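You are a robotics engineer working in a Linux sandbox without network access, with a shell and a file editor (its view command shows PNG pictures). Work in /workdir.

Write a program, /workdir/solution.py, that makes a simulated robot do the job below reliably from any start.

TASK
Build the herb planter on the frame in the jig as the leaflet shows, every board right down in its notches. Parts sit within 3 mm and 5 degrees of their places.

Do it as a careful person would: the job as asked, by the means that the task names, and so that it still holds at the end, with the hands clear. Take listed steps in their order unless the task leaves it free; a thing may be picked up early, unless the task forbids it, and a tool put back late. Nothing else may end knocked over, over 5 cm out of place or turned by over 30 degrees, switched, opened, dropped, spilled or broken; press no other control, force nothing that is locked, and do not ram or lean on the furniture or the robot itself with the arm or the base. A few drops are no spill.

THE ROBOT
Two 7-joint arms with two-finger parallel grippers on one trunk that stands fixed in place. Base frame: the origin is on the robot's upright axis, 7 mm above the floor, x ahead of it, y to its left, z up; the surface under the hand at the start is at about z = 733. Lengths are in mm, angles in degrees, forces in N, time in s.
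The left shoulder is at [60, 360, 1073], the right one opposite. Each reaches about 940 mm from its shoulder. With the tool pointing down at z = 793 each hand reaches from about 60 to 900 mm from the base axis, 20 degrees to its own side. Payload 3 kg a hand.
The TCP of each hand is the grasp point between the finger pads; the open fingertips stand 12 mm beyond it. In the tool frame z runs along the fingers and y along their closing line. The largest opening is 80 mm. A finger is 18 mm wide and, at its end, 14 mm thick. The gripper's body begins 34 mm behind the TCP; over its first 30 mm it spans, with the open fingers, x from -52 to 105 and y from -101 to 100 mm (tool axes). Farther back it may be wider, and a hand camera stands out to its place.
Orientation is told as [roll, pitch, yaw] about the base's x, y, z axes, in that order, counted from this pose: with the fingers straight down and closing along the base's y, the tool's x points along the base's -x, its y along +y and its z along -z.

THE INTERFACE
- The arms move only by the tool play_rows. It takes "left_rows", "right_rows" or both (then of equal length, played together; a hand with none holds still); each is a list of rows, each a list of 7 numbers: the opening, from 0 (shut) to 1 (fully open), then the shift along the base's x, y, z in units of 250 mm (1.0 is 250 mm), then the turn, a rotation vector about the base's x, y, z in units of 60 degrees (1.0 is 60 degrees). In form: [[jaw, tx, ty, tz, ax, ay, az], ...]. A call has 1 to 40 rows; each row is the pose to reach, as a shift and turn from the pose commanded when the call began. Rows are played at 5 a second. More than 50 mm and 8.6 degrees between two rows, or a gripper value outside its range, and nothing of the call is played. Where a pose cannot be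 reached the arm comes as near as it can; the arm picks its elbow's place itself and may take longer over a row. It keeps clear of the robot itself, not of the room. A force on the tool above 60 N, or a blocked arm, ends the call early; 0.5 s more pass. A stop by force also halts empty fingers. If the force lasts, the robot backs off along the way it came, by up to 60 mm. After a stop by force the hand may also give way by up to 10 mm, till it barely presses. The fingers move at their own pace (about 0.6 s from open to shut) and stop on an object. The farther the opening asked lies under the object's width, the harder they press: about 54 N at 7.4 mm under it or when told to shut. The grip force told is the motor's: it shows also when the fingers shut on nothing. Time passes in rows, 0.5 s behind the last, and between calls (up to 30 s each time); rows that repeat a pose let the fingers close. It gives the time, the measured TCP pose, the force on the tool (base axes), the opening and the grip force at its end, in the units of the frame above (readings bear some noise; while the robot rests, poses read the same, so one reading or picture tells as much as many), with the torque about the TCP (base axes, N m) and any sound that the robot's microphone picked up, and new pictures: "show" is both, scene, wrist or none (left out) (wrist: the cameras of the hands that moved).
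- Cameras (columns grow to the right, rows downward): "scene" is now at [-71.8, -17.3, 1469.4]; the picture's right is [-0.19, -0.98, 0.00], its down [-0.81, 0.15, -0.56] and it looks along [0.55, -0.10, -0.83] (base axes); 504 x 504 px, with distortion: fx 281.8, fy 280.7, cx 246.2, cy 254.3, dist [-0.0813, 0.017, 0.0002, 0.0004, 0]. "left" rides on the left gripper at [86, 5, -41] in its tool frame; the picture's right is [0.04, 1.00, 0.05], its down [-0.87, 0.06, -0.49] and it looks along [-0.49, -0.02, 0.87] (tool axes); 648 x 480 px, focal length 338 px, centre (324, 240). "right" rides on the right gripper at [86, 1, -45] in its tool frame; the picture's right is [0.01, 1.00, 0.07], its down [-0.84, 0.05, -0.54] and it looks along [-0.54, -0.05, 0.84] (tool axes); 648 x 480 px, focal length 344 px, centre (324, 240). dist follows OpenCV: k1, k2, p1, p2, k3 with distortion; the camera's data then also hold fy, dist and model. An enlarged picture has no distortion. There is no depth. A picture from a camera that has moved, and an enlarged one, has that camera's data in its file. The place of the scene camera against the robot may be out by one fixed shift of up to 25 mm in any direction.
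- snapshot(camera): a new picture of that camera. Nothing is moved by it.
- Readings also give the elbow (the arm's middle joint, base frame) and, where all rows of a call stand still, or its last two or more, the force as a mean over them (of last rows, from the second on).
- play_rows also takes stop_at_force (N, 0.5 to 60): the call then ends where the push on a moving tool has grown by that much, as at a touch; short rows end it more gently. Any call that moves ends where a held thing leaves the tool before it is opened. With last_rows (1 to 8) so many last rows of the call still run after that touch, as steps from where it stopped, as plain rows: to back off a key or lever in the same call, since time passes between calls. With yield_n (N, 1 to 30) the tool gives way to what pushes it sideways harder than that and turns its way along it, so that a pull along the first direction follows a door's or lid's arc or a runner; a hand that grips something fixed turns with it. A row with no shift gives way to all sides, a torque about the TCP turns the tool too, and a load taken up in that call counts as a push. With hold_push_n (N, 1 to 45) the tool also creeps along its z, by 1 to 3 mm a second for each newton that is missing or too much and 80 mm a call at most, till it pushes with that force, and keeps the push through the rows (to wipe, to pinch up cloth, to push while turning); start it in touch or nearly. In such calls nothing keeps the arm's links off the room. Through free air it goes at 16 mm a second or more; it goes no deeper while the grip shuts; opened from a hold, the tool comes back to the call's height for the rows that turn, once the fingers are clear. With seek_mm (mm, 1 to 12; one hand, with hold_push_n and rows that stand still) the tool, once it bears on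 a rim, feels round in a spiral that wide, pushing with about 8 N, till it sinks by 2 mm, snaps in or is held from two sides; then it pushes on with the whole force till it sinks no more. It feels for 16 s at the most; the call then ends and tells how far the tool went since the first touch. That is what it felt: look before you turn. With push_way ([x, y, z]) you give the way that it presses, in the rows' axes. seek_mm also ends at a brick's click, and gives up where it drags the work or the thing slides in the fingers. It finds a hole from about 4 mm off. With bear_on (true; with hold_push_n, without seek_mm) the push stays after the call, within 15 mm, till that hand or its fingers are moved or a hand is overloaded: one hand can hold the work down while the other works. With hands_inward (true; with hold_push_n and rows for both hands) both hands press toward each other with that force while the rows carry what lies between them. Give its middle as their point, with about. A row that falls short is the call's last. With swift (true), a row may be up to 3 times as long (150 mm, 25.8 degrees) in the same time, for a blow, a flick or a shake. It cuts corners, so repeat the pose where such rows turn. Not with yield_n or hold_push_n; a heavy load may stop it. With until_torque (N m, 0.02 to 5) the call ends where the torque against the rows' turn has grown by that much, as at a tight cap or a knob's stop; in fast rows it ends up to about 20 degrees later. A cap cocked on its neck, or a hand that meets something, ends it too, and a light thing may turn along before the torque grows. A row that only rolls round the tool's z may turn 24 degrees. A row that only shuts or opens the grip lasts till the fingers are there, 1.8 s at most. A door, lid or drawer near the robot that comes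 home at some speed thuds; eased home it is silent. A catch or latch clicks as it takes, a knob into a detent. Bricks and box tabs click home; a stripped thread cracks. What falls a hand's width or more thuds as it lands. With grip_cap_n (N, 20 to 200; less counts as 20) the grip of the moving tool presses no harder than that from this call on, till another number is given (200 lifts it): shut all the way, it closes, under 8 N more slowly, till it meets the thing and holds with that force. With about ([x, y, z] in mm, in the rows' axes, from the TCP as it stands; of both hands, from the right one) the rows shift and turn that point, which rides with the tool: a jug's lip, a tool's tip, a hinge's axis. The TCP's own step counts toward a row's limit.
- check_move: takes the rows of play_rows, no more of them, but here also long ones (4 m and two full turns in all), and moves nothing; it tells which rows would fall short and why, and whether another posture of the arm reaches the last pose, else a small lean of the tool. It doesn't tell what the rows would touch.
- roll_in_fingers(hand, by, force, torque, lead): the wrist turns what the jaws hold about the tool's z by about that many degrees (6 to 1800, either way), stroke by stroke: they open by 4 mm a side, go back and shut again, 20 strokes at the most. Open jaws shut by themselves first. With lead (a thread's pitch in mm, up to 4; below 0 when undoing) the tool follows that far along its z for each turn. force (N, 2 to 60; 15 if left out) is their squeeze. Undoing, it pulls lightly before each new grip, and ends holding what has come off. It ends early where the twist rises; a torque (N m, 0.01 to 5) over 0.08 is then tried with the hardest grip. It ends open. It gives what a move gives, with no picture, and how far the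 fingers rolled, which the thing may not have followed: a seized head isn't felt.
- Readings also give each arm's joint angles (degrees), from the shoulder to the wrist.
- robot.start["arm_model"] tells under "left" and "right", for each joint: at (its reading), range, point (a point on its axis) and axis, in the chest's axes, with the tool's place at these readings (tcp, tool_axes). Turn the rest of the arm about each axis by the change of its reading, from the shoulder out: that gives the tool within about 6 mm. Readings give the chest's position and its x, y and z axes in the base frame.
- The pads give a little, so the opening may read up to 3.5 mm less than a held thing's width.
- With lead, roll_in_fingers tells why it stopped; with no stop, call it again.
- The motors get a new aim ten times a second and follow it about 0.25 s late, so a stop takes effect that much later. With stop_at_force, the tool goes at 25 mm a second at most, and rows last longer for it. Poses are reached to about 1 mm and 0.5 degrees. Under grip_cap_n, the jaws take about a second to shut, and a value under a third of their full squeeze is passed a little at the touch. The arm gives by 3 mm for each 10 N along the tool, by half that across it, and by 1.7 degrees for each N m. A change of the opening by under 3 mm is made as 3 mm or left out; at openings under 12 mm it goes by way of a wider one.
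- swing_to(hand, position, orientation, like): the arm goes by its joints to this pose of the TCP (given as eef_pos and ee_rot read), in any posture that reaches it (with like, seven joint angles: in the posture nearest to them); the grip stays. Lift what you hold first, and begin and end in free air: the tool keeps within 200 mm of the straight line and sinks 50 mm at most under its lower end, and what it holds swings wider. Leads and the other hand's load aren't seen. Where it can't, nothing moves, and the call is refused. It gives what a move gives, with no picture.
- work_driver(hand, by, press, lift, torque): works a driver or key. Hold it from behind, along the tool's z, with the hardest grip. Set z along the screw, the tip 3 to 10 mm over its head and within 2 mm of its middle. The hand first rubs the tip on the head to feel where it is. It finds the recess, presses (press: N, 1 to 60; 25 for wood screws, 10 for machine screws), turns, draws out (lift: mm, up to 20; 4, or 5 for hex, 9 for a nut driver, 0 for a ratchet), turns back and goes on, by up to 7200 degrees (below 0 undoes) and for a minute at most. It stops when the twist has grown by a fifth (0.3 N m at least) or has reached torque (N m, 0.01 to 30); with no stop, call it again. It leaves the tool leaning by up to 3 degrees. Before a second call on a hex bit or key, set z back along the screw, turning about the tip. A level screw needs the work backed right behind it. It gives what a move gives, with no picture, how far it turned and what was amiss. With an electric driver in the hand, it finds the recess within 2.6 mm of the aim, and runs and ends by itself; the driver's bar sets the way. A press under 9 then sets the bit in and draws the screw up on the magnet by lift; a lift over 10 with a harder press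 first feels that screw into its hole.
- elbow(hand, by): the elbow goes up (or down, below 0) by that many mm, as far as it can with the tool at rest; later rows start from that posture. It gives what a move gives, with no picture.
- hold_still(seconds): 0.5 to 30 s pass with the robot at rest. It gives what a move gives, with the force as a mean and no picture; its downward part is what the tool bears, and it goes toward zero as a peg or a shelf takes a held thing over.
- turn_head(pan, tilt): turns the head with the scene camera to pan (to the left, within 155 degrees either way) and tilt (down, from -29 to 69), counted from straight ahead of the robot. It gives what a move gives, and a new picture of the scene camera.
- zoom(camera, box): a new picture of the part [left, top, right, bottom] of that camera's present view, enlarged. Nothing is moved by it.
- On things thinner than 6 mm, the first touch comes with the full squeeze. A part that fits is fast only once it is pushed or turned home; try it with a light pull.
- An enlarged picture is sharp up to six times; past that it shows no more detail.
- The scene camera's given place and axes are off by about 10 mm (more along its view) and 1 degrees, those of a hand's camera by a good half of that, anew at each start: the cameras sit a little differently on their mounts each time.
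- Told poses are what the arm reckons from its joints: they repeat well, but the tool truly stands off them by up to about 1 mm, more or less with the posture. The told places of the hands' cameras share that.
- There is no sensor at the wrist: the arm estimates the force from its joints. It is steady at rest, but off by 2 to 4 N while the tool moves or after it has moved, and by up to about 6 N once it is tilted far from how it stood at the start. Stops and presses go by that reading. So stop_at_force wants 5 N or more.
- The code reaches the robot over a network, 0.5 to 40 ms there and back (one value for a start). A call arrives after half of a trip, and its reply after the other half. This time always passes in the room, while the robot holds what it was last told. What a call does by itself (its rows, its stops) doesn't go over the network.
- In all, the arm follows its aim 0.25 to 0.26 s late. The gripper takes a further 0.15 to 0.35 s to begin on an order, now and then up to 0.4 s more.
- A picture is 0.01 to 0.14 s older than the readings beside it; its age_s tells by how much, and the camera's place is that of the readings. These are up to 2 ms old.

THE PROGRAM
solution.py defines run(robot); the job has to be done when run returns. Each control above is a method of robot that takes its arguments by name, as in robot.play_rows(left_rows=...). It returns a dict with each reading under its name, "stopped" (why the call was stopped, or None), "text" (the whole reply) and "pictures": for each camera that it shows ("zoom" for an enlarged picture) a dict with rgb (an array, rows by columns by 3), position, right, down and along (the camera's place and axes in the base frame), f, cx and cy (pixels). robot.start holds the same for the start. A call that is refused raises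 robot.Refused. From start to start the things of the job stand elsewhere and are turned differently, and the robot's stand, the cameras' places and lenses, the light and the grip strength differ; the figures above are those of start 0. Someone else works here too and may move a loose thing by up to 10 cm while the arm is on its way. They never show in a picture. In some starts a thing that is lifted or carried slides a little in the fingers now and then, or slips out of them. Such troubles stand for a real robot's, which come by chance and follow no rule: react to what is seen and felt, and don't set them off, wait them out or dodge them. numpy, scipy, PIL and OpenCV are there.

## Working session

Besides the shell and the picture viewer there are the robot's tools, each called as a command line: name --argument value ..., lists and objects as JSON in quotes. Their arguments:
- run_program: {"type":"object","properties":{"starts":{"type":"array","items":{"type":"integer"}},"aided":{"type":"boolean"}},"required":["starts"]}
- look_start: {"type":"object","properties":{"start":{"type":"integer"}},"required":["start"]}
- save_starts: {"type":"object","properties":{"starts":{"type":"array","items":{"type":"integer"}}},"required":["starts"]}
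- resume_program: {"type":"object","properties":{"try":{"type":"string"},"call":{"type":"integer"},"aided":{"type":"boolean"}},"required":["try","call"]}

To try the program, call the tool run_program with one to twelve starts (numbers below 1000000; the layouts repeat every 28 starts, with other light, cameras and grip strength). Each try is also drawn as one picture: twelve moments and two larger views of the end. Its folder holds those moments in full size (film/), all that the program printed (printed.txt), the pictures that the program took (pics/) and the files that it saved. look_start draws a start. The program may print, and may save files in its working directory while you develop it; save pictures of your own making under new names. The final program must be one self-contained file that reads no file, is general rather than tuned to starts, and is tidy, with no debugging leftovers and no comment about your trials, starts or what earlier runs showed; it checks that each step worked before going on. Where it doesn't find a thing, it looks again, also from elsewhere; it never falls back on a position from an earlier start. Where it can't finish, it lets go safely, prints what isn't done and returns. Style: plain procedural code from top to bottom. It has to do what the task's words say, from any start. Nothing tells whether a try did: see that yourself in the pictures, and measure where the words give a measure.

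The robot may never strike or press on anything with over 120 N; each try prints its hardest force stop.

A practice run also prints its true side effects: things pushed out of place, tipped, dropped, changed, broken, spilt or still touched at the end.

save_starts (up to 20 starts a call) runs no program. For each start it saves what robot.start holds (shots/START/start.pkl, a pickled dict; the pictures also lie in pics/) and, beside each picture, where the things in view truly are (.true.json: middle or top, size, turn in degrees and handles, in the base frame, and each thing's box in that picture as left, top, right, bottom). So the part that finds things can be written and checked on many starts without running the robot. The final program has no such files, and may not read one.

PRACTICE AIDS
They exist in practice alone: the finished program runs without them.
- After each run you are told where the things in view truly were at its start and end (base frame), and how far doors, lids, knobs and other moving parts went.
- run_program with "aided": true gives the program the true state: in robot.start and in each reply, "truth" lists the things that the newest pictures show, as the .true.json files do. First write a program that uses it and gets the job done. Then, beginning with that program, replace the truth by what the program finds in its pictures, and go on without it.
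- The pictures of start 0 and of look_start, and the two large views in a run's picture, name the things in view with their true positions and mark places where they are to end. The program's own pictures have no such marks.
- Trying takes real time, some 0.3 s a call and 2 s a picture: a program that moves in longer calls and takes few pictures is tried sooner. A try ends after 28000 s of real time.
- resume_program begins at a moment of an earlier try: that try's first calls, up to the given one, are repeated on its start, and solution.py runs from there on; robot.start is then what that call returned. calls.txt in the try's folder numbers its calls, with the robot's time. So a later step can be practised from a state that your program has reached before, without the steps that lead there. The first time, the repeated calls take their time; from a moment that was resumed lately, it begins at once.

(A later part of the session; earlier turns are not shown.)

View /tmp/m.png

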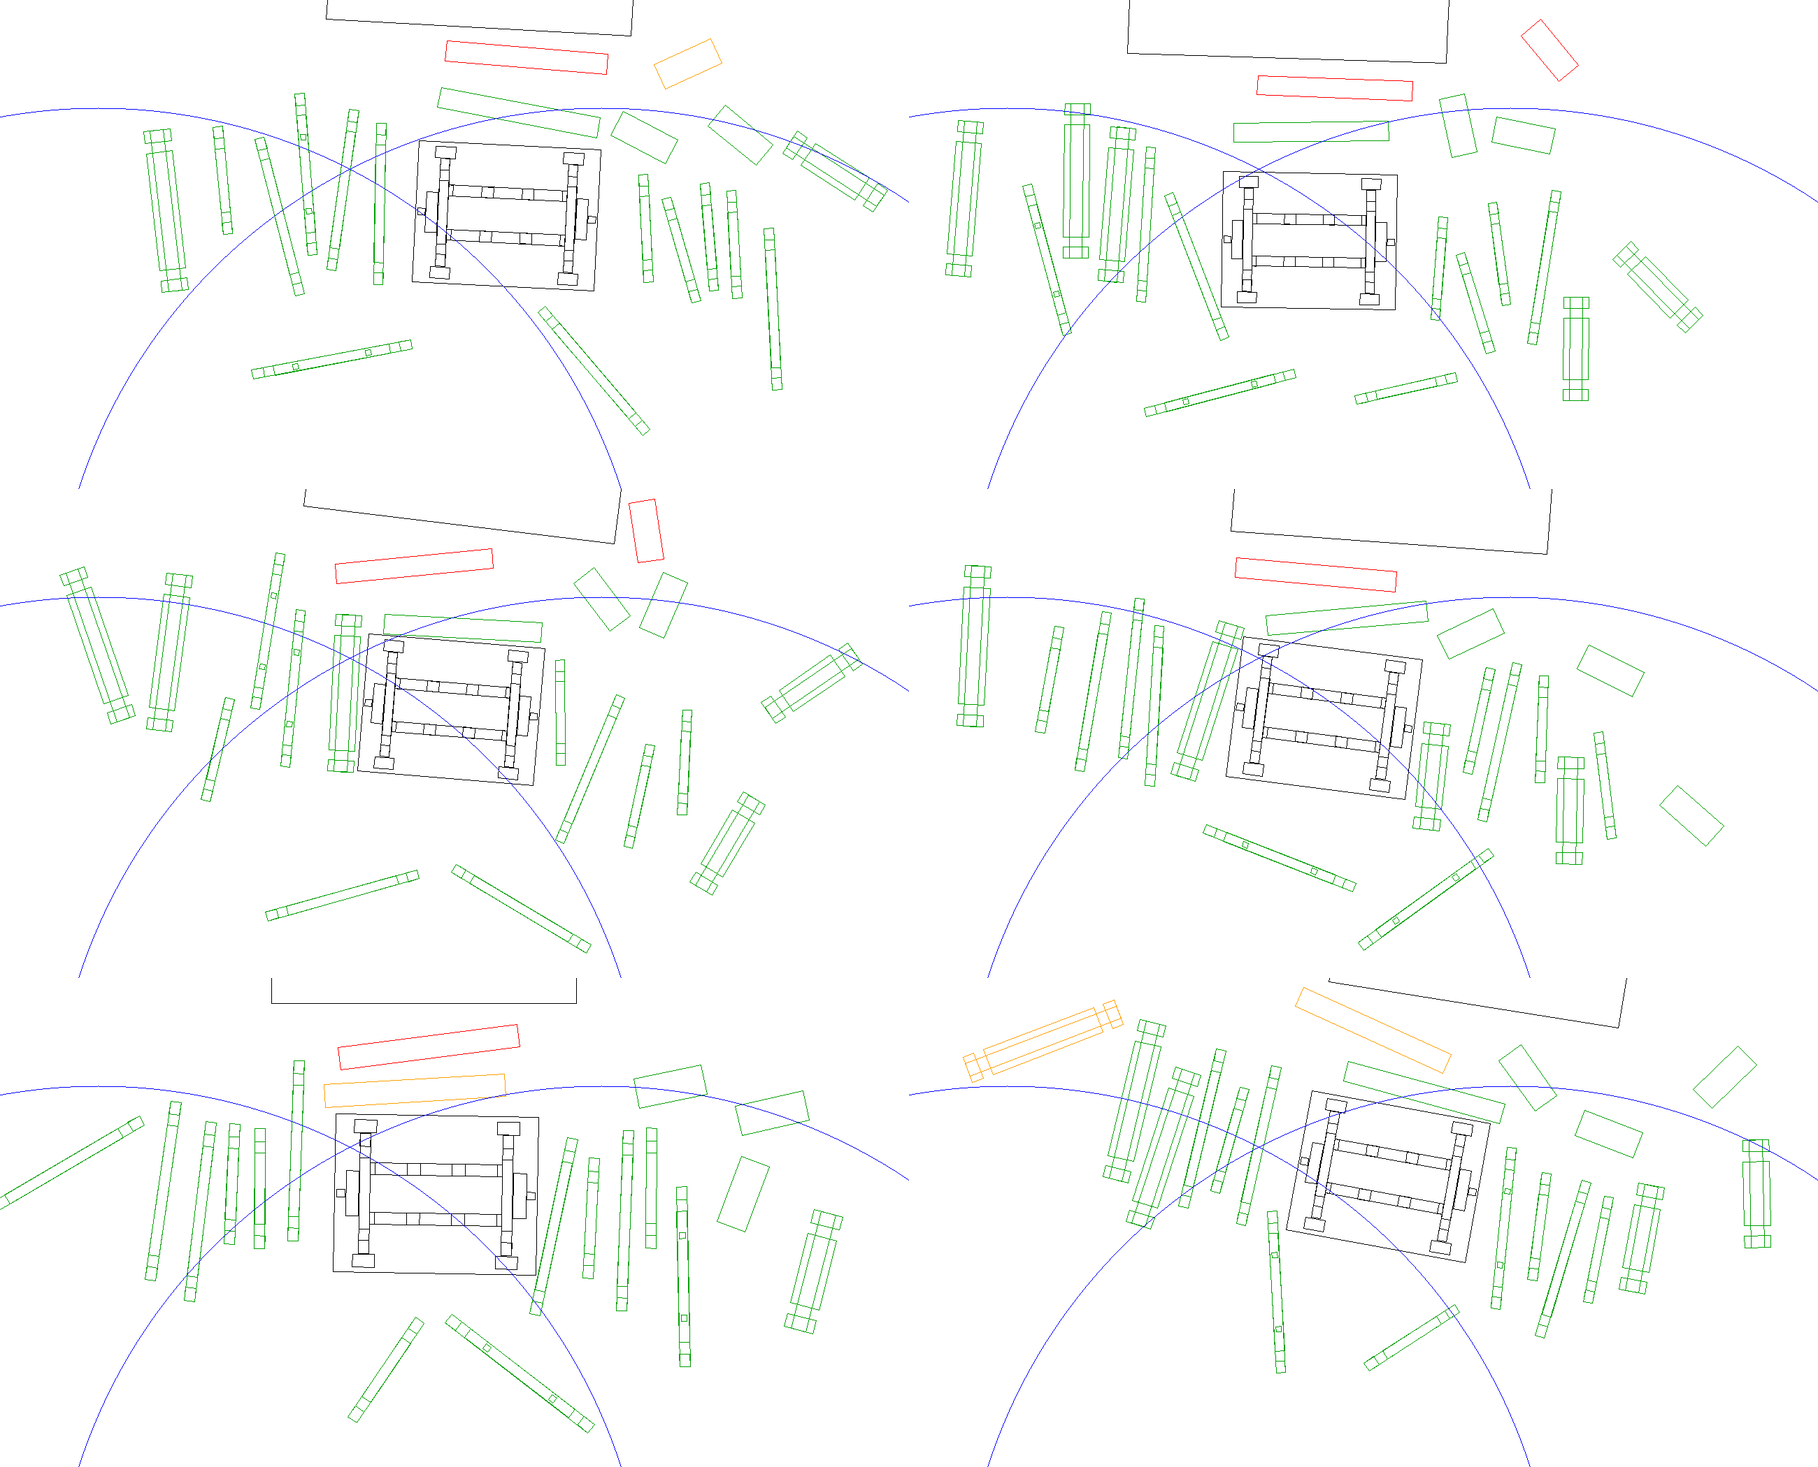

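```bash
cd /workdir && wc -l src/*.py && cat src/a_base.py src/b_arms.py src/c_shapes.py
```

```text
   83 src/a_base.py
  104 src/b_arms.py
  188 src/c_shapes.py
  123 src/d_camera.py
  141 src/e_fit.py
  140 src/f_find.py
   90 src/g_survey.py
  175 src/h_plan.py
  186 src/i_act.py
   96 src/j_job.py
   38 src/t_survey.py
   58 src/z_dev.py
 1422 total
"""Builds the herb planter: floor slats, six courses of notched boards, dowelled strips and cap rails.

Lengths are in mm and angles in degrees; a pose is a 4 x 4 matrix in the base frame.
"""
import functools
import itertools
from types import SimpleNamespace

import cv2
import numpy as np
from scipy import ndimage
from scipy.optimize import least_squares
from scipy.spatial.transform import Rotation

HANDS = ("right", "left")
SIDE = {"right": -1, "left": 1}
OTHER = {"right": "left", "left": "right"}
DOWN = np.diag([-1.0, 1.0, -1.0, 1.0])
KIT = {"slat": 3, "long": 6, "short": 6, "strip": 2, "cap": 2}
NAMES = {"slat": "floor slat", "long": "long board", "short": "short board", "strip": "dowelled strip", "cap": "cap rail"}
HAND_GAP = 10.0     # between the two hands as they pass a part
AWKWARD = 6.5       # the cost above which a grasp is not relied on

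# What is known of the robot and the bench; run() fills it in.
world = SimpleNamespace()


class Setback(Exception):
    """A step did not work; it takes a new look at the bench."""


class GiveUp(Exception):
    """The job cannot be finished."""


# ---------------------------------------------------------------- poses

def shift(x=0.0, y=0.0, z=0.0):
    pose = np.eye(4)
    pose[:3, 3] = x, y, z
    return pose


def turn(x=0.0, y=0.0, z=0.0):
    """A turn by the rotation vector (x, y, z)."""
    pose = np.eye(4)
    pose[:3, :3] = cv2.Rodrigues(np.radians([float(x), y, z]))[0]
    return pose


def nudge(six):
    return shift(*six[:3]) @ turn(*six[3:6])


def inverse(pose):
    return np.linalg.inv(pose)


def apply(pose, points):
    return np.asarray(points) @ pose[:3, :3].T + pose[:3, 3]


def heading(pose):
    return np.degrees(np.arctan2(pose[1, 0], pose[0, 0]))


def wrap(angle, period=360.0):
    return (angle + period / 2) % period - period / 2


def difference(goal, start):
    """The shift and the rotation vector, in base axes, that lead from start to goal."""
    spin = Rotation.from_matrix(goal[:3, :3] @ start[:3, :3].T).as_rotvec(degrees=True)
    return goal[:3, 3] - start[:3, 3], spin


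def apart(goal, start):
    return tuple(np.linalg.norm(v) for v in difference(goal, start))


def at_height(pose, z):
    return shift(z=z - pose[2, 3]) @ pose


# ---------------------------------------------------------------- arms

def shoulder(hand):
    return np.add(world.robot.start["chest position"], world.robot.start["arm_model"][hand]["point"][0])


def tool_pose(hand):
    pose = shift(*world.reply[hand + "_eef_pos"])
    pose[:3, :3] = Rotation.from_euler("xyz", world.reply[hand + "_ee_rot"], degrees=True).as_matrix()
    return pose @ DOWN


def opening(hand):
    return world.reply[hand + "_gripper_width"]


def stretch(hand, pose):
    """How far the wrist has to be from the shoulder for this tool pose."""
    arm = pose[:3, 3] - 207 * pose[:3, 2] - shoulder(hand)
    along = arm @ pose[:3, 2]
    return np.hypot(along, np.sqrt(arm @ arm - along ** 2) - 88)


def lean_and_twist(hand, pose):
    """Splits a tool pose into a lean from the vertical, the yaw at the wrist's mid-range, and the yaw beyond that."""
    x, y, z = pose[:3, 2]
    lean = np.array([y, -x, 0]) * np.degrees(np.arctan2(np.hypot(x, y), -z)) / max(np.hypot(x, y), 1e-9)
    out = pose[:3, 3] - 207 * pose[:3, 2] - shoulder(hand)
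    middle = np.degrees(np.arctan2(out[1], out[0])) - 45 * SIDE[hand]
    yaw = heading(turn(*-lean) @ pose @ DOWN)
    return apply(turn(z=-yaw), lean)[:2], middle, wrap(yaw - middle)


def in_reach(hand, pose):
    return 230 < stretch(hand, pose) < 714 and abs(lean_and_twist(hand, pose)[2]) < 156


def strain(hand, pose):
    """Near 0 for a comfortable pose, about 1 at the end of the arm's or the wrist's range."""
    return (stretch(hand, pose) / 708) ** 12 + (lean_and_twist(hand, pose)[2] / 148) ** 4


def waypoints(hand, start, goals, step=45.0, angle=8.0):
    """Poses along straight lines through the goals, turning the way that the wrist can follow."""
    poses = []
    for goal in goals:
        if goal is not goals[-1] and max(apart(goal, start)) < 1:
            continue
        ends = []
        for pose in (start, goal):
            lean, middle, twist = lean_and_twist(hand, pose)
            ends.append(np.array([*pose[:3, 3], *lean, middle + twist]))
        change = ends[1] - ends[0]
        count = int(max(np.linalg.norm(change[:3]) / step, np.linalg.norm(change[3:]) / angle)) + 1
        while True:
            steps = ends[0] + np.outer(np.arange(1, count + 1) / count, change)
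            leg = [shift(*v[:3]) @ turn(z=v[5]) @ turn(*v[3:5]) @ DOWN for v in steps]
            cosines = [(np.sum(a[:3, :3] * b[:3, :3]) - 1) / 2 for a, b in zip([start] + leg, leg)]
            if min(cosines) >= np.cos(np.radians(angle * 1.03)):
                break
            count += 1
        poses += leg
        start = goal
    return poses


def rows_for(hand, poses):
    steps = [difference(pose, world.aim[hand]) for pose in poses]
    return [[float(v) for v in (world.jaw[hand] / 80, *way / 250, *spin / 60)] for way, spin in steps]


def can_move(hand, *goals):
    poses = waypoints(hand, world.aim[hand], goals, step=250, angle=40)
    try:
        return "fall short" not in world.robot.check_move(**{hand + "_rows": rows_for(hand, poses)})["text"]
    except world.robot.Refused:
        return False


def play(hand, poses, **options):
    """Plays the poses as rows; tells whether the tool came to the last one unstopped."""
    for first in range(0, len(poses), 20):
        batch = poses[first:first + 20]
        world.reply = world.robot.play_rows(**{hand + "_rows": rows_for(hand, batch)}, **options)
        way, spin = difference(tool_pose(hand), batch[-1])
        if world.reply["stopped"] or np.linalg.norm(way) > 8 or np.linalg.norm(spin) > 4:
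            world.aim[hand] = tool_pose(hand)
            return False
        share = 0.3 if np.linalg.norm(way) < 1.3 and np.linalg.norm(spin) < 0.8 else 1.0
        world.aim[hand] = turn(*share * spin) @ batch[-1]
        world.aim[hand][:3, 3] = batch[-1][:3, 3] + share * way
    return True


def move(hand, *goals, step=45.0, settle=1, **options):
    poses = waypoints(hand, world.aim[hand], goals, step)
    return play(hand, poses + poses[-1:] * settle, **options)


def set_jaw(hand, width, **options):
    world.jaw[hand] = float(np.clip(width, 0, 80))
    return play(hand, [world.aim[hand]] * 2, **options)


# ---------------------------------------------------------------- boxes

def boxes_from(*spans):
    """Boxes (x0, x1, y0, y1, z0, z1) as an n x 5 x 3 array of three axes, middle and half sizes."""
    spans = np.array(spans, float).reshape(-1, 3, 2)
    boxes = np.zeros((len(spans), 5, 3))
    boxes[:, :3] = np.eye(3)
    boxes[:, 3] = spans.mean(axis=2)
    boxes[:, 4] = np.abs(spans[..., 1] - spans[..., 0]) / 2
    return boxes


def placed(boxes, pose):
    moved = boxes.copy()
    moved[:, :4] = boxes[:, :4] @ pose[:3, :3].T
    moved[:, 3] += pose[:3, 3]
    return moved


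def corners(boxes, margin=0.0):
    signs = np.array(list(itertools.product((-1, 1), repeat=3)))
    return boxes[:, None, 3] + (signs * (boxes[:, None, 4] + margin)) @ boxes[:, :3]


@functools.cache
def finger_boxes(width):
    steps = ((9, 0, 14, -7, 12), (10, 0, 18, -13, -7), (10, 0, 22, -20, -13), (11, 0, 27, -35, -20))
    return boxes_from(*[(-x, x, side * (width / 2 + inner), side * (width / 2 + outer), z0, z1)
                        for side in (-1, 1) for x, inner, outer, z0, z1 in steps])


@functools.cache
def hand_boxes(width):
    """Fingers, body, plug box, camera and wrist, in the tool frame."""
    body = boxes_from((-20, 20, -101, 101, -60, -35), (-32, 32, -103, 103, -105, -60), (-53, -30, -20, 20, -97, -48),
                      (72, 107, -20, 20, -68, -31), (30, 75, -8, 8, -95, -55), (-50, 50, -88, 88, -150, -105),
                      (-60, 60, -60, 60, -290, -150))
    return np.concatenate([finger_boxes(width), body])


def gaps(boxes, others, limit=30.0):
    """For each box its distance to the nearest of the others, up to limit; below zero where they overlap."""
    result = np.full(len(boxes), float(limit))
    spans = [np.einsum("nk,nkj->nj", b[:, 4], np.abs(b[:, :3])) for b in (boxes, others)]
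    offsets = np.abs(boxes[:, None, 3] - others[None, :, 3])
    mine, theirs = np.nonzero(np.all(offsets < spans[0][:, None] + spans[1][None] + limit, axis=2))
    if len(mine):
        a, b = boxes[mine], others[theirs]
        axes = np.concatenate([a[:, :3], b[:, :3], np.cross(a[:, :3, None], b[:, None, :3]).reshape(-1, 9, 3)], axis=1)
        length = np.linalg.norm(axes, axis=2)
        room = np.abs(axes @ (a[:, 3] - b[:, 3])[..., None])
        for box in (a, b):
            room -= np.abs(axes @ box[:, :3].transpose(0, 2, 1)) @ box[:, 4, :, None]
        room = np.where(length > 0.05, room[..., 0] / np.maximum(length, 0.05), -np.inf)
        np.minimum.at(result, mine, room.max(axis=1))
    return result


def hidden(eye, points, boxes):
    """Which of the points the boxes hide from the eye."""
    middle = points.mean(axis=0)
    way = (middle - eye) / np.linalg.norm(middle - eye)
    aside = np.linalg.norm(np.cross(boxes[:, 3] - eye, way), axis=1) - np.linalg.norm(boxes[:, 4], axis=1)
    boxes = boxes[aside < np.linalg.norm(points - middle, axis=1).max()].astype(np.float32)
    origin = boxes[:, :3] @ (np.float32(eye) - boxes[:, 3])[..., None]
    rate = 1 / (boxes[:, :3] @ np.float32(points - eye).T + np.float32(1e-9))
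    centre, half = -origin * rate, (boxes[:, 4, :, None] - np.float32(0.1)) * np.abs(rate)
    enter, leave = (centre - half).max(axis=1), (centre + half).min(axis=1)
    return np.any((enter < leave) & (enter < 1) & (leave > 0), axis=0)


# ---------------------------------------------------------------- shapes of the kit

THICK, NOTCH, CHAMFER, COURSE = 14.0, 15.3, 1.0, 20.0
END_X, WALL_Y = 95.0, 55.0      # the planter's end and side walls, from its middle


def prism_edges(profile, y0, y1):
    near, far = (np.array([(x, y, z) for x, z in profile], float) for y in (y0, y1))
    return [*zip(near, np.roll(near, 1, axis=0)), *zip(far, np.roll(far, 1, axis=0)), *zip(near, far)]


def block(x0, x1, y0, y1, z0, z1):
    return [(x0, x1, y0, y1, z0, z1)], prism_edges([(x0, z0), (x1, z0), (x1, z1), (x0, z1)], y0, y1)


def hole(x, z, radius=4.45):
    points = [(x + radius * np.cos(angle), radius * np.sin(angle), z) for angle in np.radians(range(0, 361, 30))]
    return [], list(zip(points, points[1:]))


def rim(length, notch_at, edge, floor):
    cut = np.sign(floor - edge) * CHAMFER
    notch = [(-NOTCH / 2 - CHAMFER, edge), (-NOTCH / 2, edge + cut), (-NOTCH / 2, floor)] if cut else []
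    notch += [(-x, z) for x, z in notch[::-1]]
    return [(-length / 2, edge), *((at + x, z) for at in (-notch_at, notch_at) for x, z in notch), (length / 2, edge)]


def notched(length, notch_at, low, low_floor, top_floor, top):
    """A board along x, from its underside, the floors of its lower and upper notches, and its top."""
    inner, outer, faces = notch_at - NOTCH / 2, notch_at + NOTCH / 2, (-THICK / 2, THICK / 2)
    spans = [(-length / 2, length / 2, *faces, low_floor, top_floor), (-inner, inner, *faces, low, top),
             (outer, length / 2, *faces, low, top), (-length / 2, -outer, *faces, low, top)]
    profile = rim(length, notch_at, top, top_floor) + rim(length, notch_at, low, low_floor)[::-1]
    return spans, prism_edges(profile, *faces)


def make_shape(pieces, size, scale):
    """Boxes, edges and measuring points along the edges, from pieces given as (spans, edges)."""
    edges = np.array([edge for _, lines in pieces for edge in lines]) * scale
    lengths = np.linalg.norm(edges[:, 1] - edges[:, 0], axis=1)
    counts = np.where(lengths < 2, 0, np.ceil(lengths / (3.5 + lengths / 40))).astype(int)
    owner = np.repeat(np.arange(len(edges)), counts)
    along = np.concatenate([(np.arange(count) + 1) / (count + 1) for count in counts])[:, None]
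    return SimpleNamespace(boxes=boxes_from(*[np.multiply(span, scale) for spans, _ in pieces for span in spans]),
                           edges=edges, owner=owner, points=edges[owner, 0] * (1 - along) + edges[owner, 1] * along,
                           half=np.array(size) * scale / 2)


def set_scale(scale):
    """Makes the shapes at this size. Parts have their origin in their middle, jig and frame on the bench."""
    strip = [notched(240, END_X, -9.5, 0, 9.5, 9.5)]
    cap = [block(-120, 120, -15, 15, -7.9, 7.9)]
    jig = [block(-134.8, 134.8, -105, 105, 0, 8.3)]
    frame = []
    spans, edges = notched(160, WALL_Y, 8.3, 8.3, 18.1, 27.7)
    for a in (-1, 1):
        strip.append(([(a * 51, a * 59, -4, 4, 9.5, 24.7)], []))
        cap += [hole(a * 55, -7.9), hole(a * 55, 7.9)]
        jig += [block(a * 103, a * 120, -30, 30, 8.3, 19.9), ([(a * 121, a * 132, -5, 5, 8.3, 13)], [])]
        frame += [([(y0 + a * END_X, y1 + a * END_X, x0, x1, z0, z1) for x0, x1, y0, y1, z0, z1 in spans],
                   np.array(edges)[..., [1, 0, 2]] + [a * END_X, 0, 0]), block(-88, 88, a * 25.1, a * 40.9, 8.3, 20)]
        for b in (-1, 1):
            jig.append(block(a * 80.2, a * 109.8, b * 81, b * 98, 8.3, 19.9))
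            frame += [block(a * x0, a * x1, b * 25.1, b * 40.9, 20, 26) for x0, x1 in ((21.2, 38.8), (81.2, 88))]
    kinds = {"slat": ([block(-46, 46, -19.9, 19.9, -7.8, 7.8)], (92, 40, 16)),
             "long": ([notched(240, END_X, -19.6, -9.9, 9.9, 19.6)], (240, THICK, 39.4)),
             "short": ([notched(160, WALL_Y, -19.6, -9.9, 9.9, 19.6)], (160, THICK, 39.4)),
             "strip": (strip, (240, THICK, 19.4)), "cap": (cap, (240, 30, 16)),
             "jig": (jig, (270, 210, 0)), "frame": (frame, (204, 160, 0))}
    world.scale = scale
    world.shapes.update({kind: make_shape(pieces, size, scale) for kind, (pieces, size) in kinds.items()})


def thing(kind, pose):
    return SimpleNamespace(kind=kind, pose=pose, score=0.0, evidence=0.0)


def half(item):
    return world.shapes[item.kind].half


def solid(*items):
    return np.concatenate([np.zeros((0, 5, 3)), *(placed(world.shapes[i.kind].boxes, i.pose) for i in items)])


def joined(items, origin):
    """One shape made of the items, in the frame of origin."""
    items = [thing(item.kind, inverse(origin) @ item.pose) for item in items]
    shape = make_shape([([], apply(item.pose, world.shapes[item.kind].edges)) for item in items], (0, 0, 0), 1.0)
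    shape.boxes = solid(*items)
    return shape


def up_axis(item):
    return int(np.argmax(np.abs(item.pose[2, :3])))


def level_pose(item):
    """The item's pose, rolled about its length until z points up."""
    return max((item.pose @ turn(x=roll) for roll in (0, 90, 180, 270)), key=lambda pose: pose[2, 2])


def symmetries(kind):
    turns = [np.eye(4), turn(z=180)]
    return turns if kind == "strip" else turns + [turn(x=180), turn(y=180)]


def right_way_up(item):
    return up_axis(item) == 2 and (item.kind != "strip" or item.pose[2, 2] > 0)


def on_bench(kind, x, y, yaw, roll=0.0):
    item = thing(kind, shift(x, y) @ turn(z=yaw) @ turn(x=roll))
    item.pose[2, 3] = world.bench + half(item)[up_axis(item)]
    return item
```

```bash
cd /workdir && cat src/d_camera.py src/e_fit.py src/f_find.py
```

```text
# ---------------------------------------------------------------- hand cameras

def told_camera(picture):
    told = np.eye(4)
    told[:3] = np.column_stack([picture[key] for key in ("right", "down", "along", "position")])
    return told


def make_view(hand, picture):
    """A hand camera's picture with all that is needed to measure in it."""
    told, rgb = told_camera(picture), np.asarray(picture["rgb"], np.uint8)
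    return SimpleNamespace(hand=hand, rgb=rgb, smooth=cv2.GaussianBlur(np.float32(rgb), (0, 0), 0.8), told=told,
                           focal=picture["f"], centre=np.array([picture["cx"], picture["cy"]]) - 0.5,
                           tool=told @ inverse(world.bracket[hand]), jaw=opening(hand))


def snap(hand):
    return make_view(hand, world.robot.snapshot(camera=hand)["pictures"][hand])


def camera(view):
    return view.told @ world.mount[view.hand]


def project(view, points):
    """Pixels and depths of base-frame points."""
    local = apply(inverse(camera(view)), points)
    return local[..., :2] / np.maximum(local[..., 2:], 1.0) * view.focal + view.centre, local[..., 2]


def rays(view, pixels):
    """Unit rays through the pixels, in the camera's axes."""
    local = np.column_stack([(pixels - view.centre) / view.focal, np.ones(len(pixels))])
    return local / np.linalg.norm(local, axis=1, keepdims=True)


def sample(image, pixels, outside=0.0):
    pixels = np.clip(pixels, -9999, 9999).astype(np.float32)
    flat = pixels.ndim == 2
    values = cv2.remap(image, pixels[None] if flat else pixels, None, cv2.INTER_LINEAR, borderValue=(outside,) * 4)
    return values[0] if flat else values


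def silhouette(view, boxes, margin=0.0):
    mask = np.zeros(view.rgb.shape[:2], np.uint8)
    pixels, depth = project(view, corners(boxes, margin))
    for outline in pixels[depth.min(axis=1) > 5]:
        cv2.fillConvexPoly(mask, cv2.convexHull(np.clip(outline, -9999, 9999).round().astype(np.int32)), 1)
    return mask > 0


def finger_mask(view):
    return silhouette(view, placed(finger_boxes(view.jaw), view.tool), world.mount_doubt)


def redness(view):
    return np.log((view.smooth[..., 0] + 4) / (view.smooth[..., 1] + 4))


def woodness(view):
    """Redness against the grey of the fingers: above zero on wood, below on the green bench."""
    return redness(view) - world.grey[view.hand]


def balance_colours(views):
    for hand in {view.hand for view in views}:
        greys = []
        for view in (v for v in views if v.hand == hand):
            mask = silhouette(view, placed(finger_boxes(view.jaw), view.tool))
            blue = view.rgb[..., 2][mask]
            greys.append(np.median(redness(view)[mask][blue >= np.percentile(blue, 75)]))
        world.grey[hand] = np.median(greys)


def match_views(views):
    """Matches of features between the views, as view numbers and rays, each n x 2."""
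    finder = cv2.SIFT_create(1500, contrastThreshold=0.008)
    found = []
    for view in views:
        grey = cv2.cvtColor(view.rgb, cv2.COLOR_RGB2GRAY)
        keys, codes = finder.detectAndCompute(grey, np.uint8(~finger_mask(view)))
        found.append((rays(view, np.array([key.pt for key in keys]).reshape(-1, 2) - 0.25), codes))
    numbers, pairs = [], []
    for a, b in itertools.combinations(range(len(views)), 2):
        if apart(views[a].told, views[b].told)[0] < 380 and min(len(found[a][0]), len(found[b][0])) > 2:
            for best, second in cv2.BFMatcher().knnMatch(found[a][1], found[b][1], k=2):
                if best.distance < 0.75 * second.distance:
                    numbers.append((a, b))
                    pairs.append((found[a][0][best.queryIdx], found[b][0][best.trainIdx]))
    return np.array(numbers), np.array(pairs)


def triangulate(views, numbers, pairs):
    """Where matched rays meet, and by how many pixels they miss each other."""
    cameras = np.array([camera(view) for view in views])[numbers]
    ways = np.einsum("nkij,nkj->nki", cameras[:, :, :3, :3], pairs)
    base = cameras[:, 1, :3, 3] - cameras[:, 0, :3, 3]
    normal = np.cross(ways[:, 0], ways[:, 1])
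    reach = np.sum(np.cross(base, ways[:, 1]) * normal, axis=1) / np.sum(normal ** 2, axis=1)
    lever = np.linalg.norm(np.cross(base[:, None], ways), axis=(1, 2))
    miss = np.sum(base * normal, axis=1) / lever * views[0].focal
    return cameras[:, 0, :3, 3] + reach[:, None] * ways[:, 0], miss


def calibrate(views):
    """Finds how the cameras really sit on the hands, and the height at which most features lie: the bench."""
    numbers, pairs = match_views(views)

    def misses(values, use):
        world.mount = {hand: nudge(six) for hand, six in zip(HANDS, values.reshape(2, 6))}
        return np.append(triangulate(views, numbers[use], pairs[use])[1], values * np.tile([0.1] * 3 + [1] * 3, 2))

    values = np.zeros(12)
    for limit in (30, 10, 4, 2):
        use = np.abs(triangulate(views, numbers, pairs)[1]) < limit
        values = least_squares(misses, values, loss="cauchy", f_scale=limit / 4, args=(use,)).x
        misses(values, use)
    world.mount_doubt = 2.0
    points, miss = triangulate(views, numbers, pairs)
    counts, heights = np.histogram(points[np.abs(miss) < 1.0, 2], np.arange(600, 900, 0.5))
    world.bench = heights[np.argmax(ndimage.gaussian_filter1d(np.float64(counts), 2))] + 0.25


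# ---------------------------------------------------------------- fitting shapes to edges in the pictures

def visible_edges(view, item, blockers):
    """The item's measuring points that show clearly in the view: places, pixels and edge normals."""
    shape = world.shapes[item.kind]
    points = apply(item.pose, shape.points)
    pixels, depth = project(view, points)
    use = np.flatnonzero((depth > 15) & np.all((pixels > 6) & (pixels < np.array(view.rgb.shape[1::-1]) - 7), axis=1))
    if len(use):
        fingers = placed(finger_boxes(view.jaw), view.tool)
        fingers[:, 4] += 1.5
        use = use[~hidden(camera(view)[:3, 3], points[use], np.concatenate([solid(item), blockers, fingers]))]
    points, pixels, owner = points[use], pixels[use], shape.owner[use]
    ways = (shape.edges[owner, 1] - shape.edges[owner, 0]) @ item.pose[:3, :3].T
    ways = project(view, points + ways / np.linalg.norm(ways, axis=1, keepdims=True))[0] - pixels
    sizes = np.linalg.norm(ways, axis=1, keepdims=True) + 1e-9
    normals = ways[:, ::-1] * [1, -1] / sizes

    # Edges that run close beside each other blur into one.
    shown = np.unique(owner)
    ends = project(view, apply(item.pose, shape.edges[shown]))[0]
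    lines, offsets = ends[:, 1] - ends[:, 0], pixels[:, None] - ends[None, :, 0]
    along = np.clip(np.sum(offsets * lines, axis=2) / (np.sum(lines ** 2, axis=1) + 1e-9), 0, 1)
    near = np.linalg.norm(offsets - along[..., None] * lines, axis=2) < 3.0
    parallel = np.abs(normals @ lines.T) < 0.35 * np.linalg.norm(lines, axis=1)
    clear = ~np.any(near & parallel & (owner[:, None] != shown), axis=1) & (sizes[:, 0] * depth[use] > 0.25 * view.focal)
    return points[clear], pixels[clear], normals[clear]


def edge_strength(view, pixels, normals, reach):
    """How strongly the colour changes along each normal, at every half pixel within reach."""
    grid = pixels[:, None] + np.arange(-reach - 0.5, reach + 0.6, 0.5)[:, None] * normals[:, None]
    beside = normals[:, None, ::-1] * [1, -1]
    profile = sum(cv2.remap(view.smooth, np.float32(grid + side * beside), None, cv2.INTER_LINEAR,
                            borderMode=cv2.BORDER_REPLICATE) for side in (-1.5, 0, 1.5)) / 3
    return np.linalg.norm(profile[:, 2:] - profile[:, :-2], axis=2) / (2.0 + 0.03 * profile[:, 1:-1].mean(axis=2))


def find_edges(view, pixels, normals, reach):
    """How many pixels along each normal the picture has an edge, and how sure (0 to 1) that edge is."""
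    steps = np.arange(-reach, reach + 0.1, 0.5)
    strength = edge_strength(view, pixels, normals, reach + 0.5)
    before, peak, after = strength[:, :-2], strength[:, 1:-1], strength[:, 2:]
    strength = peak * ((peak >= before) & (peak > after))
    best = np.arange(len(pixels)), np.argmax(np.tanh(strength / 3) * np.exp(-(steps / reach) ** 2), axis=1)
    fine = 0.25 * (before[best] - after[best]) / np.minimum(before[best] + after[best] - 2 * peak[best], -1e-6)
    return steps[best[1]] + np.clip(fine, -0.25, 0.25), np.clip(strength[best] - 0.5, 0, 1)


def pulls(view, points, pixels, normals):
    """How many pixels each point moves along its normal, per mm along the base's axes."""
    depth = project(view, points)[1][:, None]
    pull = np.column_stack([normals * view.focal, -np.sum(normals * (pixels - view.centre), axis=1)]) / depth
    return pull @ camera(view)[:3, :3].T


def edge_terms(view, item, blockers, reach):
    """Points, their pulls, their distances to the picture's edges, and weights; or None."""
    points, pixels, normals = visible_edges(view, item, blockers)
    if len(points) < 4:
        return None
    misses, sure = find_edges(view, pixels, normals, reach)
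    return points, pulls(view, points, pixels, normals), misses, sure / (1 + (misses / (0.3 * reach)) ** 2)


def pose_rates(pose, points, pull):
    """Pixel motion per mm and per degree of a nudge in the pose's own axes."""
    return np.hstack([pull @ pose[:3, :3], np.radians(np.cross(points - pose[:3, 3], pull)) @ pose[:3, :3]])


def search(item, views, blockers, span):
    """Moves the item, within the span along and about its own axes, to where most of its edges show."""
    trials = np.array(list(itertools.product(*(np.linspace(-s, s, 15) if s else [0] for s in span))), np.float32)
    votes = -1e-3 * np.linalg.norm(trials, axis=1)
    for view in views:
        points, pixels, normals = visible_edges(view, item, blockers)
        if len(points) >= 4:
            offsets = 2 * np.float32(pose_rates(item.pose, points, pulls(view, points, pixels, normals))) @ trials.T
            reach = int(offsets.max() / 2) + 1
            strength = np.tanh(edge_strength(view, pixels, normals, reach) / 3)
            strength = ndimage.maximum_filter1d(strength, int(np.median(offsets.max(axis=1)) / 14) | 1)
            votes += np.take_along_axis(strength, (offsets + 2 * reach + 0.5).astype(int), axis=1).sum(axis=0)
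    item.pose = item.pose @ nudge(trials[np.argmax(votes)])
    return item


def fit(item, views, blockers, doubt, reaches=(4, 3, 3)):
    """Moves the item onto its edges in the views; doubt is how far its pose may be off, in its own axes."""
    prior = item.pose
    stiffness = np.diag(1 / np.square(doubt))
    for reach in reaches:
        normal, drive = stiffness.copy(), stiffness @ np.concatenate(difference(inverse(item.pose) @ prior, np.eye(4)))
        matched, total = 0.0, 10.0
        for terms in filter(None, (edge_terms(view, item, blockers, reach) for view in views)):
            points, pull, misses, weights = terms
            rates = pose_rates(item.pose, points, pull)
            normal += (rates.T * weights) @ rates
            drive += (rates.T * weights) @ misses
            matched, total = matched + weights.sum(), total + len(weights)
        item.pose = item.pose @ nudge(np.linalg.solve(normal, drive))
        item.score, item.evidence = matched / total, matched - 0.45 * total
    return item


def adjust(views, items):
    """Fits the cameras' mounts, the kit's size, the bench's height and the things on it, all together."""
    first_item, first_view = 14, 14 + 3 * len(items)
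    doubt = np.array([5.0] * first_view + [0.3, 0.3, 0.3, 0.05, 0.05, 0.05] * len(views))
    total = np.zeros(len(doubt))
    for reach in (5, 3, 3, 2):
        normal, drive = np.diag(1 / doubt ** 2), -total / doubt ** 2

        def add(columns, rates, misses, weights):
            normal[np.ix_(columns, columns)] += (rates.T * weights) @ rates
            drive[columns] += (rates.T * weights) @ misses

        others = [solid(*(other for other in items if other is not item)) for item in items]
        for v, view in enumerate(views):
            mount = 6 * HANDS.index(view.hand) + np.arange(6)
            for i, item in enumerate(items):
                if terms := edge_terms(view, item, others[i], reach):
                    points, pull = terms[:2]
                    foot = shift(*item.pose[:2, 3], world.bench)
                    moved = -pose_rates(camera(view), points, pull)
                    rates = np.column_stack([moved, np.sum(pull * (points - foot[:3, 3]), axis=1), pull[:, 2],
                                             pose_rates(foot, points, pull)[:, [0, 1, 5]], moved])
                    add(np.r_[mount, 12, 13, first_item + 3 * i + np.arange(3), first_view + 6 * v + np.arange(6)],
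                        rates, *terms[2:])
        step = np.linalg.solve(normal, drive)
        total += step
        for hand, six in zip(HANDS, step[:12].reshape(2, 6)):
            world.mount[hand] = world.mount[hand] @ nudge(six)
        set_scale(world.scale * (1 + step[12]))
        world.bench += step[13]
        for item, (x, y, yaw) in zip(items, step[first_item:first_view].reshape(-1, 3)):
            place = *(item.pose[:2, 3] + (x, y)), world.bench + half(item)[up_axis(item)]
            item.pose = turn(z=yaw) @ item.pose
            item.pose[:3, 3] = place
        for view, six in zip(views, step[first_view:].reshape(-1, 6)):
            view.told, view.tool = view.told @ nudge(six), view.told @ nudge(six) @ inverse(view.told) @ view.tool

# ---------------------------------------------------------------- finding things on the bench

CELL = 2.0
GRID = np.stack(np.meshgrid(np.arange(150, 1250, CELL), np.arange(-1100, 1100, CELL)), axis=-1)
LEAFLET_LEAN = 29.0
POSTURES = [(kind, roll) for kind in ("slat", "long", "short", "strip", "cap") for roll in (0, 90)] + [("strip", -90)]


def cells(points):
    return (np.asarray(points)[..., :2] - GRID[0, 0]) / CELL


def around(item, x0, x1, y0, y1):
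    """The map's cells within these bounds in the item's own axes."""
    local = (GRID - item.pose[:2, 3]) @ item.pose[:2, :2]
    return np.all((local > (x0, y0)) & (local < (x1, y1)), axis=2)


def carve(views, measure, height):
    """A map of the least that any view shows of a measure at this height: tall things leave only their footprint."""
    points = np.dstack([GRID, np.full(GRID.shape[:2], world.bench + height)])
    least = np.full(GRID.shape[:2], np.nan, np.float32)
    for view in views:
        image = np.where(finger_mask(view), np.nan, measure(view)).astype(np.float32)
        least = np.fmin(least, sample(image, project(view, points)[0], np.nan))
    return least


def wood_map(views):
    """1 on wood, -1 on the bare bench, 0 where it is neither or unseen."""
    return np.clip(np.nan_to_num(carve(views, woodness, 11.5) / 0.09), -1, 1)


def erase(wood, item):
    outline = cv2.convexHull(cells(corners(solid(item), 2.0)).reshape(-1, 2).round().astype(np.int32))
    cv2.fillConvexPoly(wood, outline, -1.0)


def blobs(mask, width):
    """The places of the mask's patches that are at least this wide, largest first."""
    disc = cv2.getStructuringElement(cv2.MORPH_ELLIPSE, (int(width / CELL) | 1,) * 2)
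    labels, _ = ndimage.label(cv2.morphologyEx(np.uint8(mask), cv2.MORPH_OPEN, disc))
    patches = [GRID[box][labels[box] == n + 1] for n, box in enumerate(ndimage.find_objects(labels))]
    return sorted(patches, key=len, reverse=True)


def best_rectangles(wood, blob, sizes):
    """For each size the (score, x, y, yaw) on the blob with most wood inside and least around; 2 is perfect."""
    middle = cells((blob.min(axis=0) + blob.max(axis=0)) / 2)
    radius = int(np.linalg.norm(cells(blob) - middle, axis=1).max() + 25)
    own = np.zeros_like(wood)
    own[tuple(cells(blob).round().astype(int).T[::-1])] = 1
    best = [(-9.0, 0, 0, 0)] * len(sizes)
    for yaw in np.arange(0, 180, 2.0):
        to_map = (shift(*middle) @ turn(z=yaw) @ shift(-radius, -radius))[:2, [0, 1, 3]]
        patch, inside = (cv2.warpAffine(image, to_map, (2 * radius,) * 2, flags=cv2.WARP_INVERSE_MAP | cv2.INTER_LINEAR)
                         for image in (wood, own))
        for n, size in enumerate(sizes):
            inner = (np.array(size) / CELL).astype(int) | 1
            core, whole = (cv2.boxFilter(patch, -1, tuple(map(int, k)), normalize=False) for k in (inner, inner + 6))
            score = core / inner.prod() - (whole - core) / ((inner + 6).prod() - inner.prod()) - 9 * (inside < 0.5)
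            _, top, _, spot = cv2.minMaxLoc(score)
            best[n] = max(best[n], (top, *(to_map @ (*spot, 1) * CELL + GRID[0, 0]), yaw))
    return best


def best_views(views, pose, count):
    """The views nearest to a pose among those that have it in the picture."""
    def badness(view):
        outside = np.abs(project(view, pose[:3, 3])[0] - view.centre) > view.centre
        return apart(view.told, pose)[0] + 300 * outside.any()
    return sorted(views, key=badness)[:count]


def fit_on_bench(item, views, blockers, span=8.0):
    free = np.array([1, 1, 0, 0, 0, 0.5] if up_axis(item) == 2 else [1, 0, 1, 0, 0.5, 0])
    return fit(search(item, views, blockers, free * span), views, blockers, free * 5 + 0.02)


def ranked(guesses, views, blockers):
    """The guesses fitted to the views, the likeliest first."""
    views = best_views(views, guesses[0].pose, 6)
    return sorted((fit_on_bench(guess, views, blockers) for guess in guesses), key=lambda guess: -guess.evidence)


def find_parts(views, wood, known):
    """The loose parts that explain the wood in the map, apart from the known things."""
    wood, choices, tried = wood.copy(), [], set()
    for item in known:
        erase(wood, item)
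    sizes = [2 * world.shapes[kind].half[[0, 2 if roll else 1]] for kind, roll in POSTURES]
    while fresh := [b for b in blobs(wood > 0.6, 6) if 150 < len(b) < 15000 and b.tobytes() not in tried]:
        for blob in fresh:
            tried.add(blob.tobytes())
            matches = zip(POSTURES, best_rectangles(wood, blob, sizes))
            guesses = [on_bench(kind, *place, roll) for (kind, roll), (score, *place) in matches if score > 0.75]
            if guesses and (guesses := ranked(guesses, views, solid(*known, *(c[0] for c in choices))))[0].score > 0.35:
                choices.append(guesses[:4])
                erase(wood, guesses[0])
    for guesses in choices:
        guesses[:] = ranked(guesses, views, solid(*known, *(c[0] for c in choices if c is not guesses)))
    return [guesses[0] for guesses in choices if guesses[0].score > 0.5]


def find_jig(views, wood):
    """The jig and the frame in it; the long parts' length gives the kit's size beforehand."""
    outlines = [sorted(cv2.minAreaRect(np.float32(blob))[1]) for blob in blobs(wood > 0.6, 6)]
    lengths = [length - CELL for width, length in outlines if width < 50 and 200 < length < 280]
    if not lengths:
        return []
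    set_scale(np.median(lengths) / 240)
    frames = []
    for blob in blobs(cv2.blur(wood, (9, 9)) > 0.3, 120):
        score, x, y, yaw = best_rectangles(wood, blob, [2 * world.shapes["jig"].half[:2]])[0]
        for offset in itertools.product((-14, 0, 14), repeat=2) if score > 0.8 else ():
            frame = thing("frame", shift(x, y, world.bench) @ turn(z=yaw - 180) @ shift(*offset))
            frames.append(fit_on_bench(frame, best_views(views, shift(x, y, world.bench), 4), solid()))
    frame = max(frames, key=lambda guess: guess.score, default=None)
    return [thing("jig", frame.pose), frame] if frame and frame.score > 0.35 else []


def find_leaflet(views, jig):
    """The white card that leans back behind the jig, found by its foot on the bench."""
    def darkness(view):
        blue, wood = view.smooth[..., 2], woodness(view)
        return np.median(blue[wood < np.percentile(wood, 25)]) / (blue + 1)

    white = (carve(views, darkness, 2) < 0.7) & (np.abs(carve(views, woodness, 2) - 0.03) < 0.08)
    for card in blobs(white & around(jig, -480, 480, 120, 440), 10)[:1]:
        front = np.array([(card[card[:, 1] == y, 0].min(), y) for y in np.unique(card[:, 1])])
        lines = [np.polyfit(*front[[a, b]].T[::-1], 1) for a, b in itertools.combinations(range(0, len(front), 7), 2)]
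        foot = max((front[np.abs(np.polyval(line, front[:, 1]) - front[:, 0]) < 4] for line in lines), key=len, default=[])
        if len(foot) * CELL > 150:
            line = np.polyfit(foot[:, 1], foot[:, 0], 1)
            y, side = (foot[0, 1] + foot[-1, 1]) / 2, np.linalg.norm(foot[-1] - foot[0]) / 2 + 4
            world.shapes["leaflet"] = make_shape([block(-side, side, 0, 60, 0, 400)], (0, 0, 0), 1.0)
            yaw = -90 - np.degrees(np.arctan(line[0]))
            return [thing("leaflet", shift(np.polyval(line, y), y, world.bench + 2) @ turn(z=yaw) @ turn(x=-LEAFLET_LEAN))]
    return []
```

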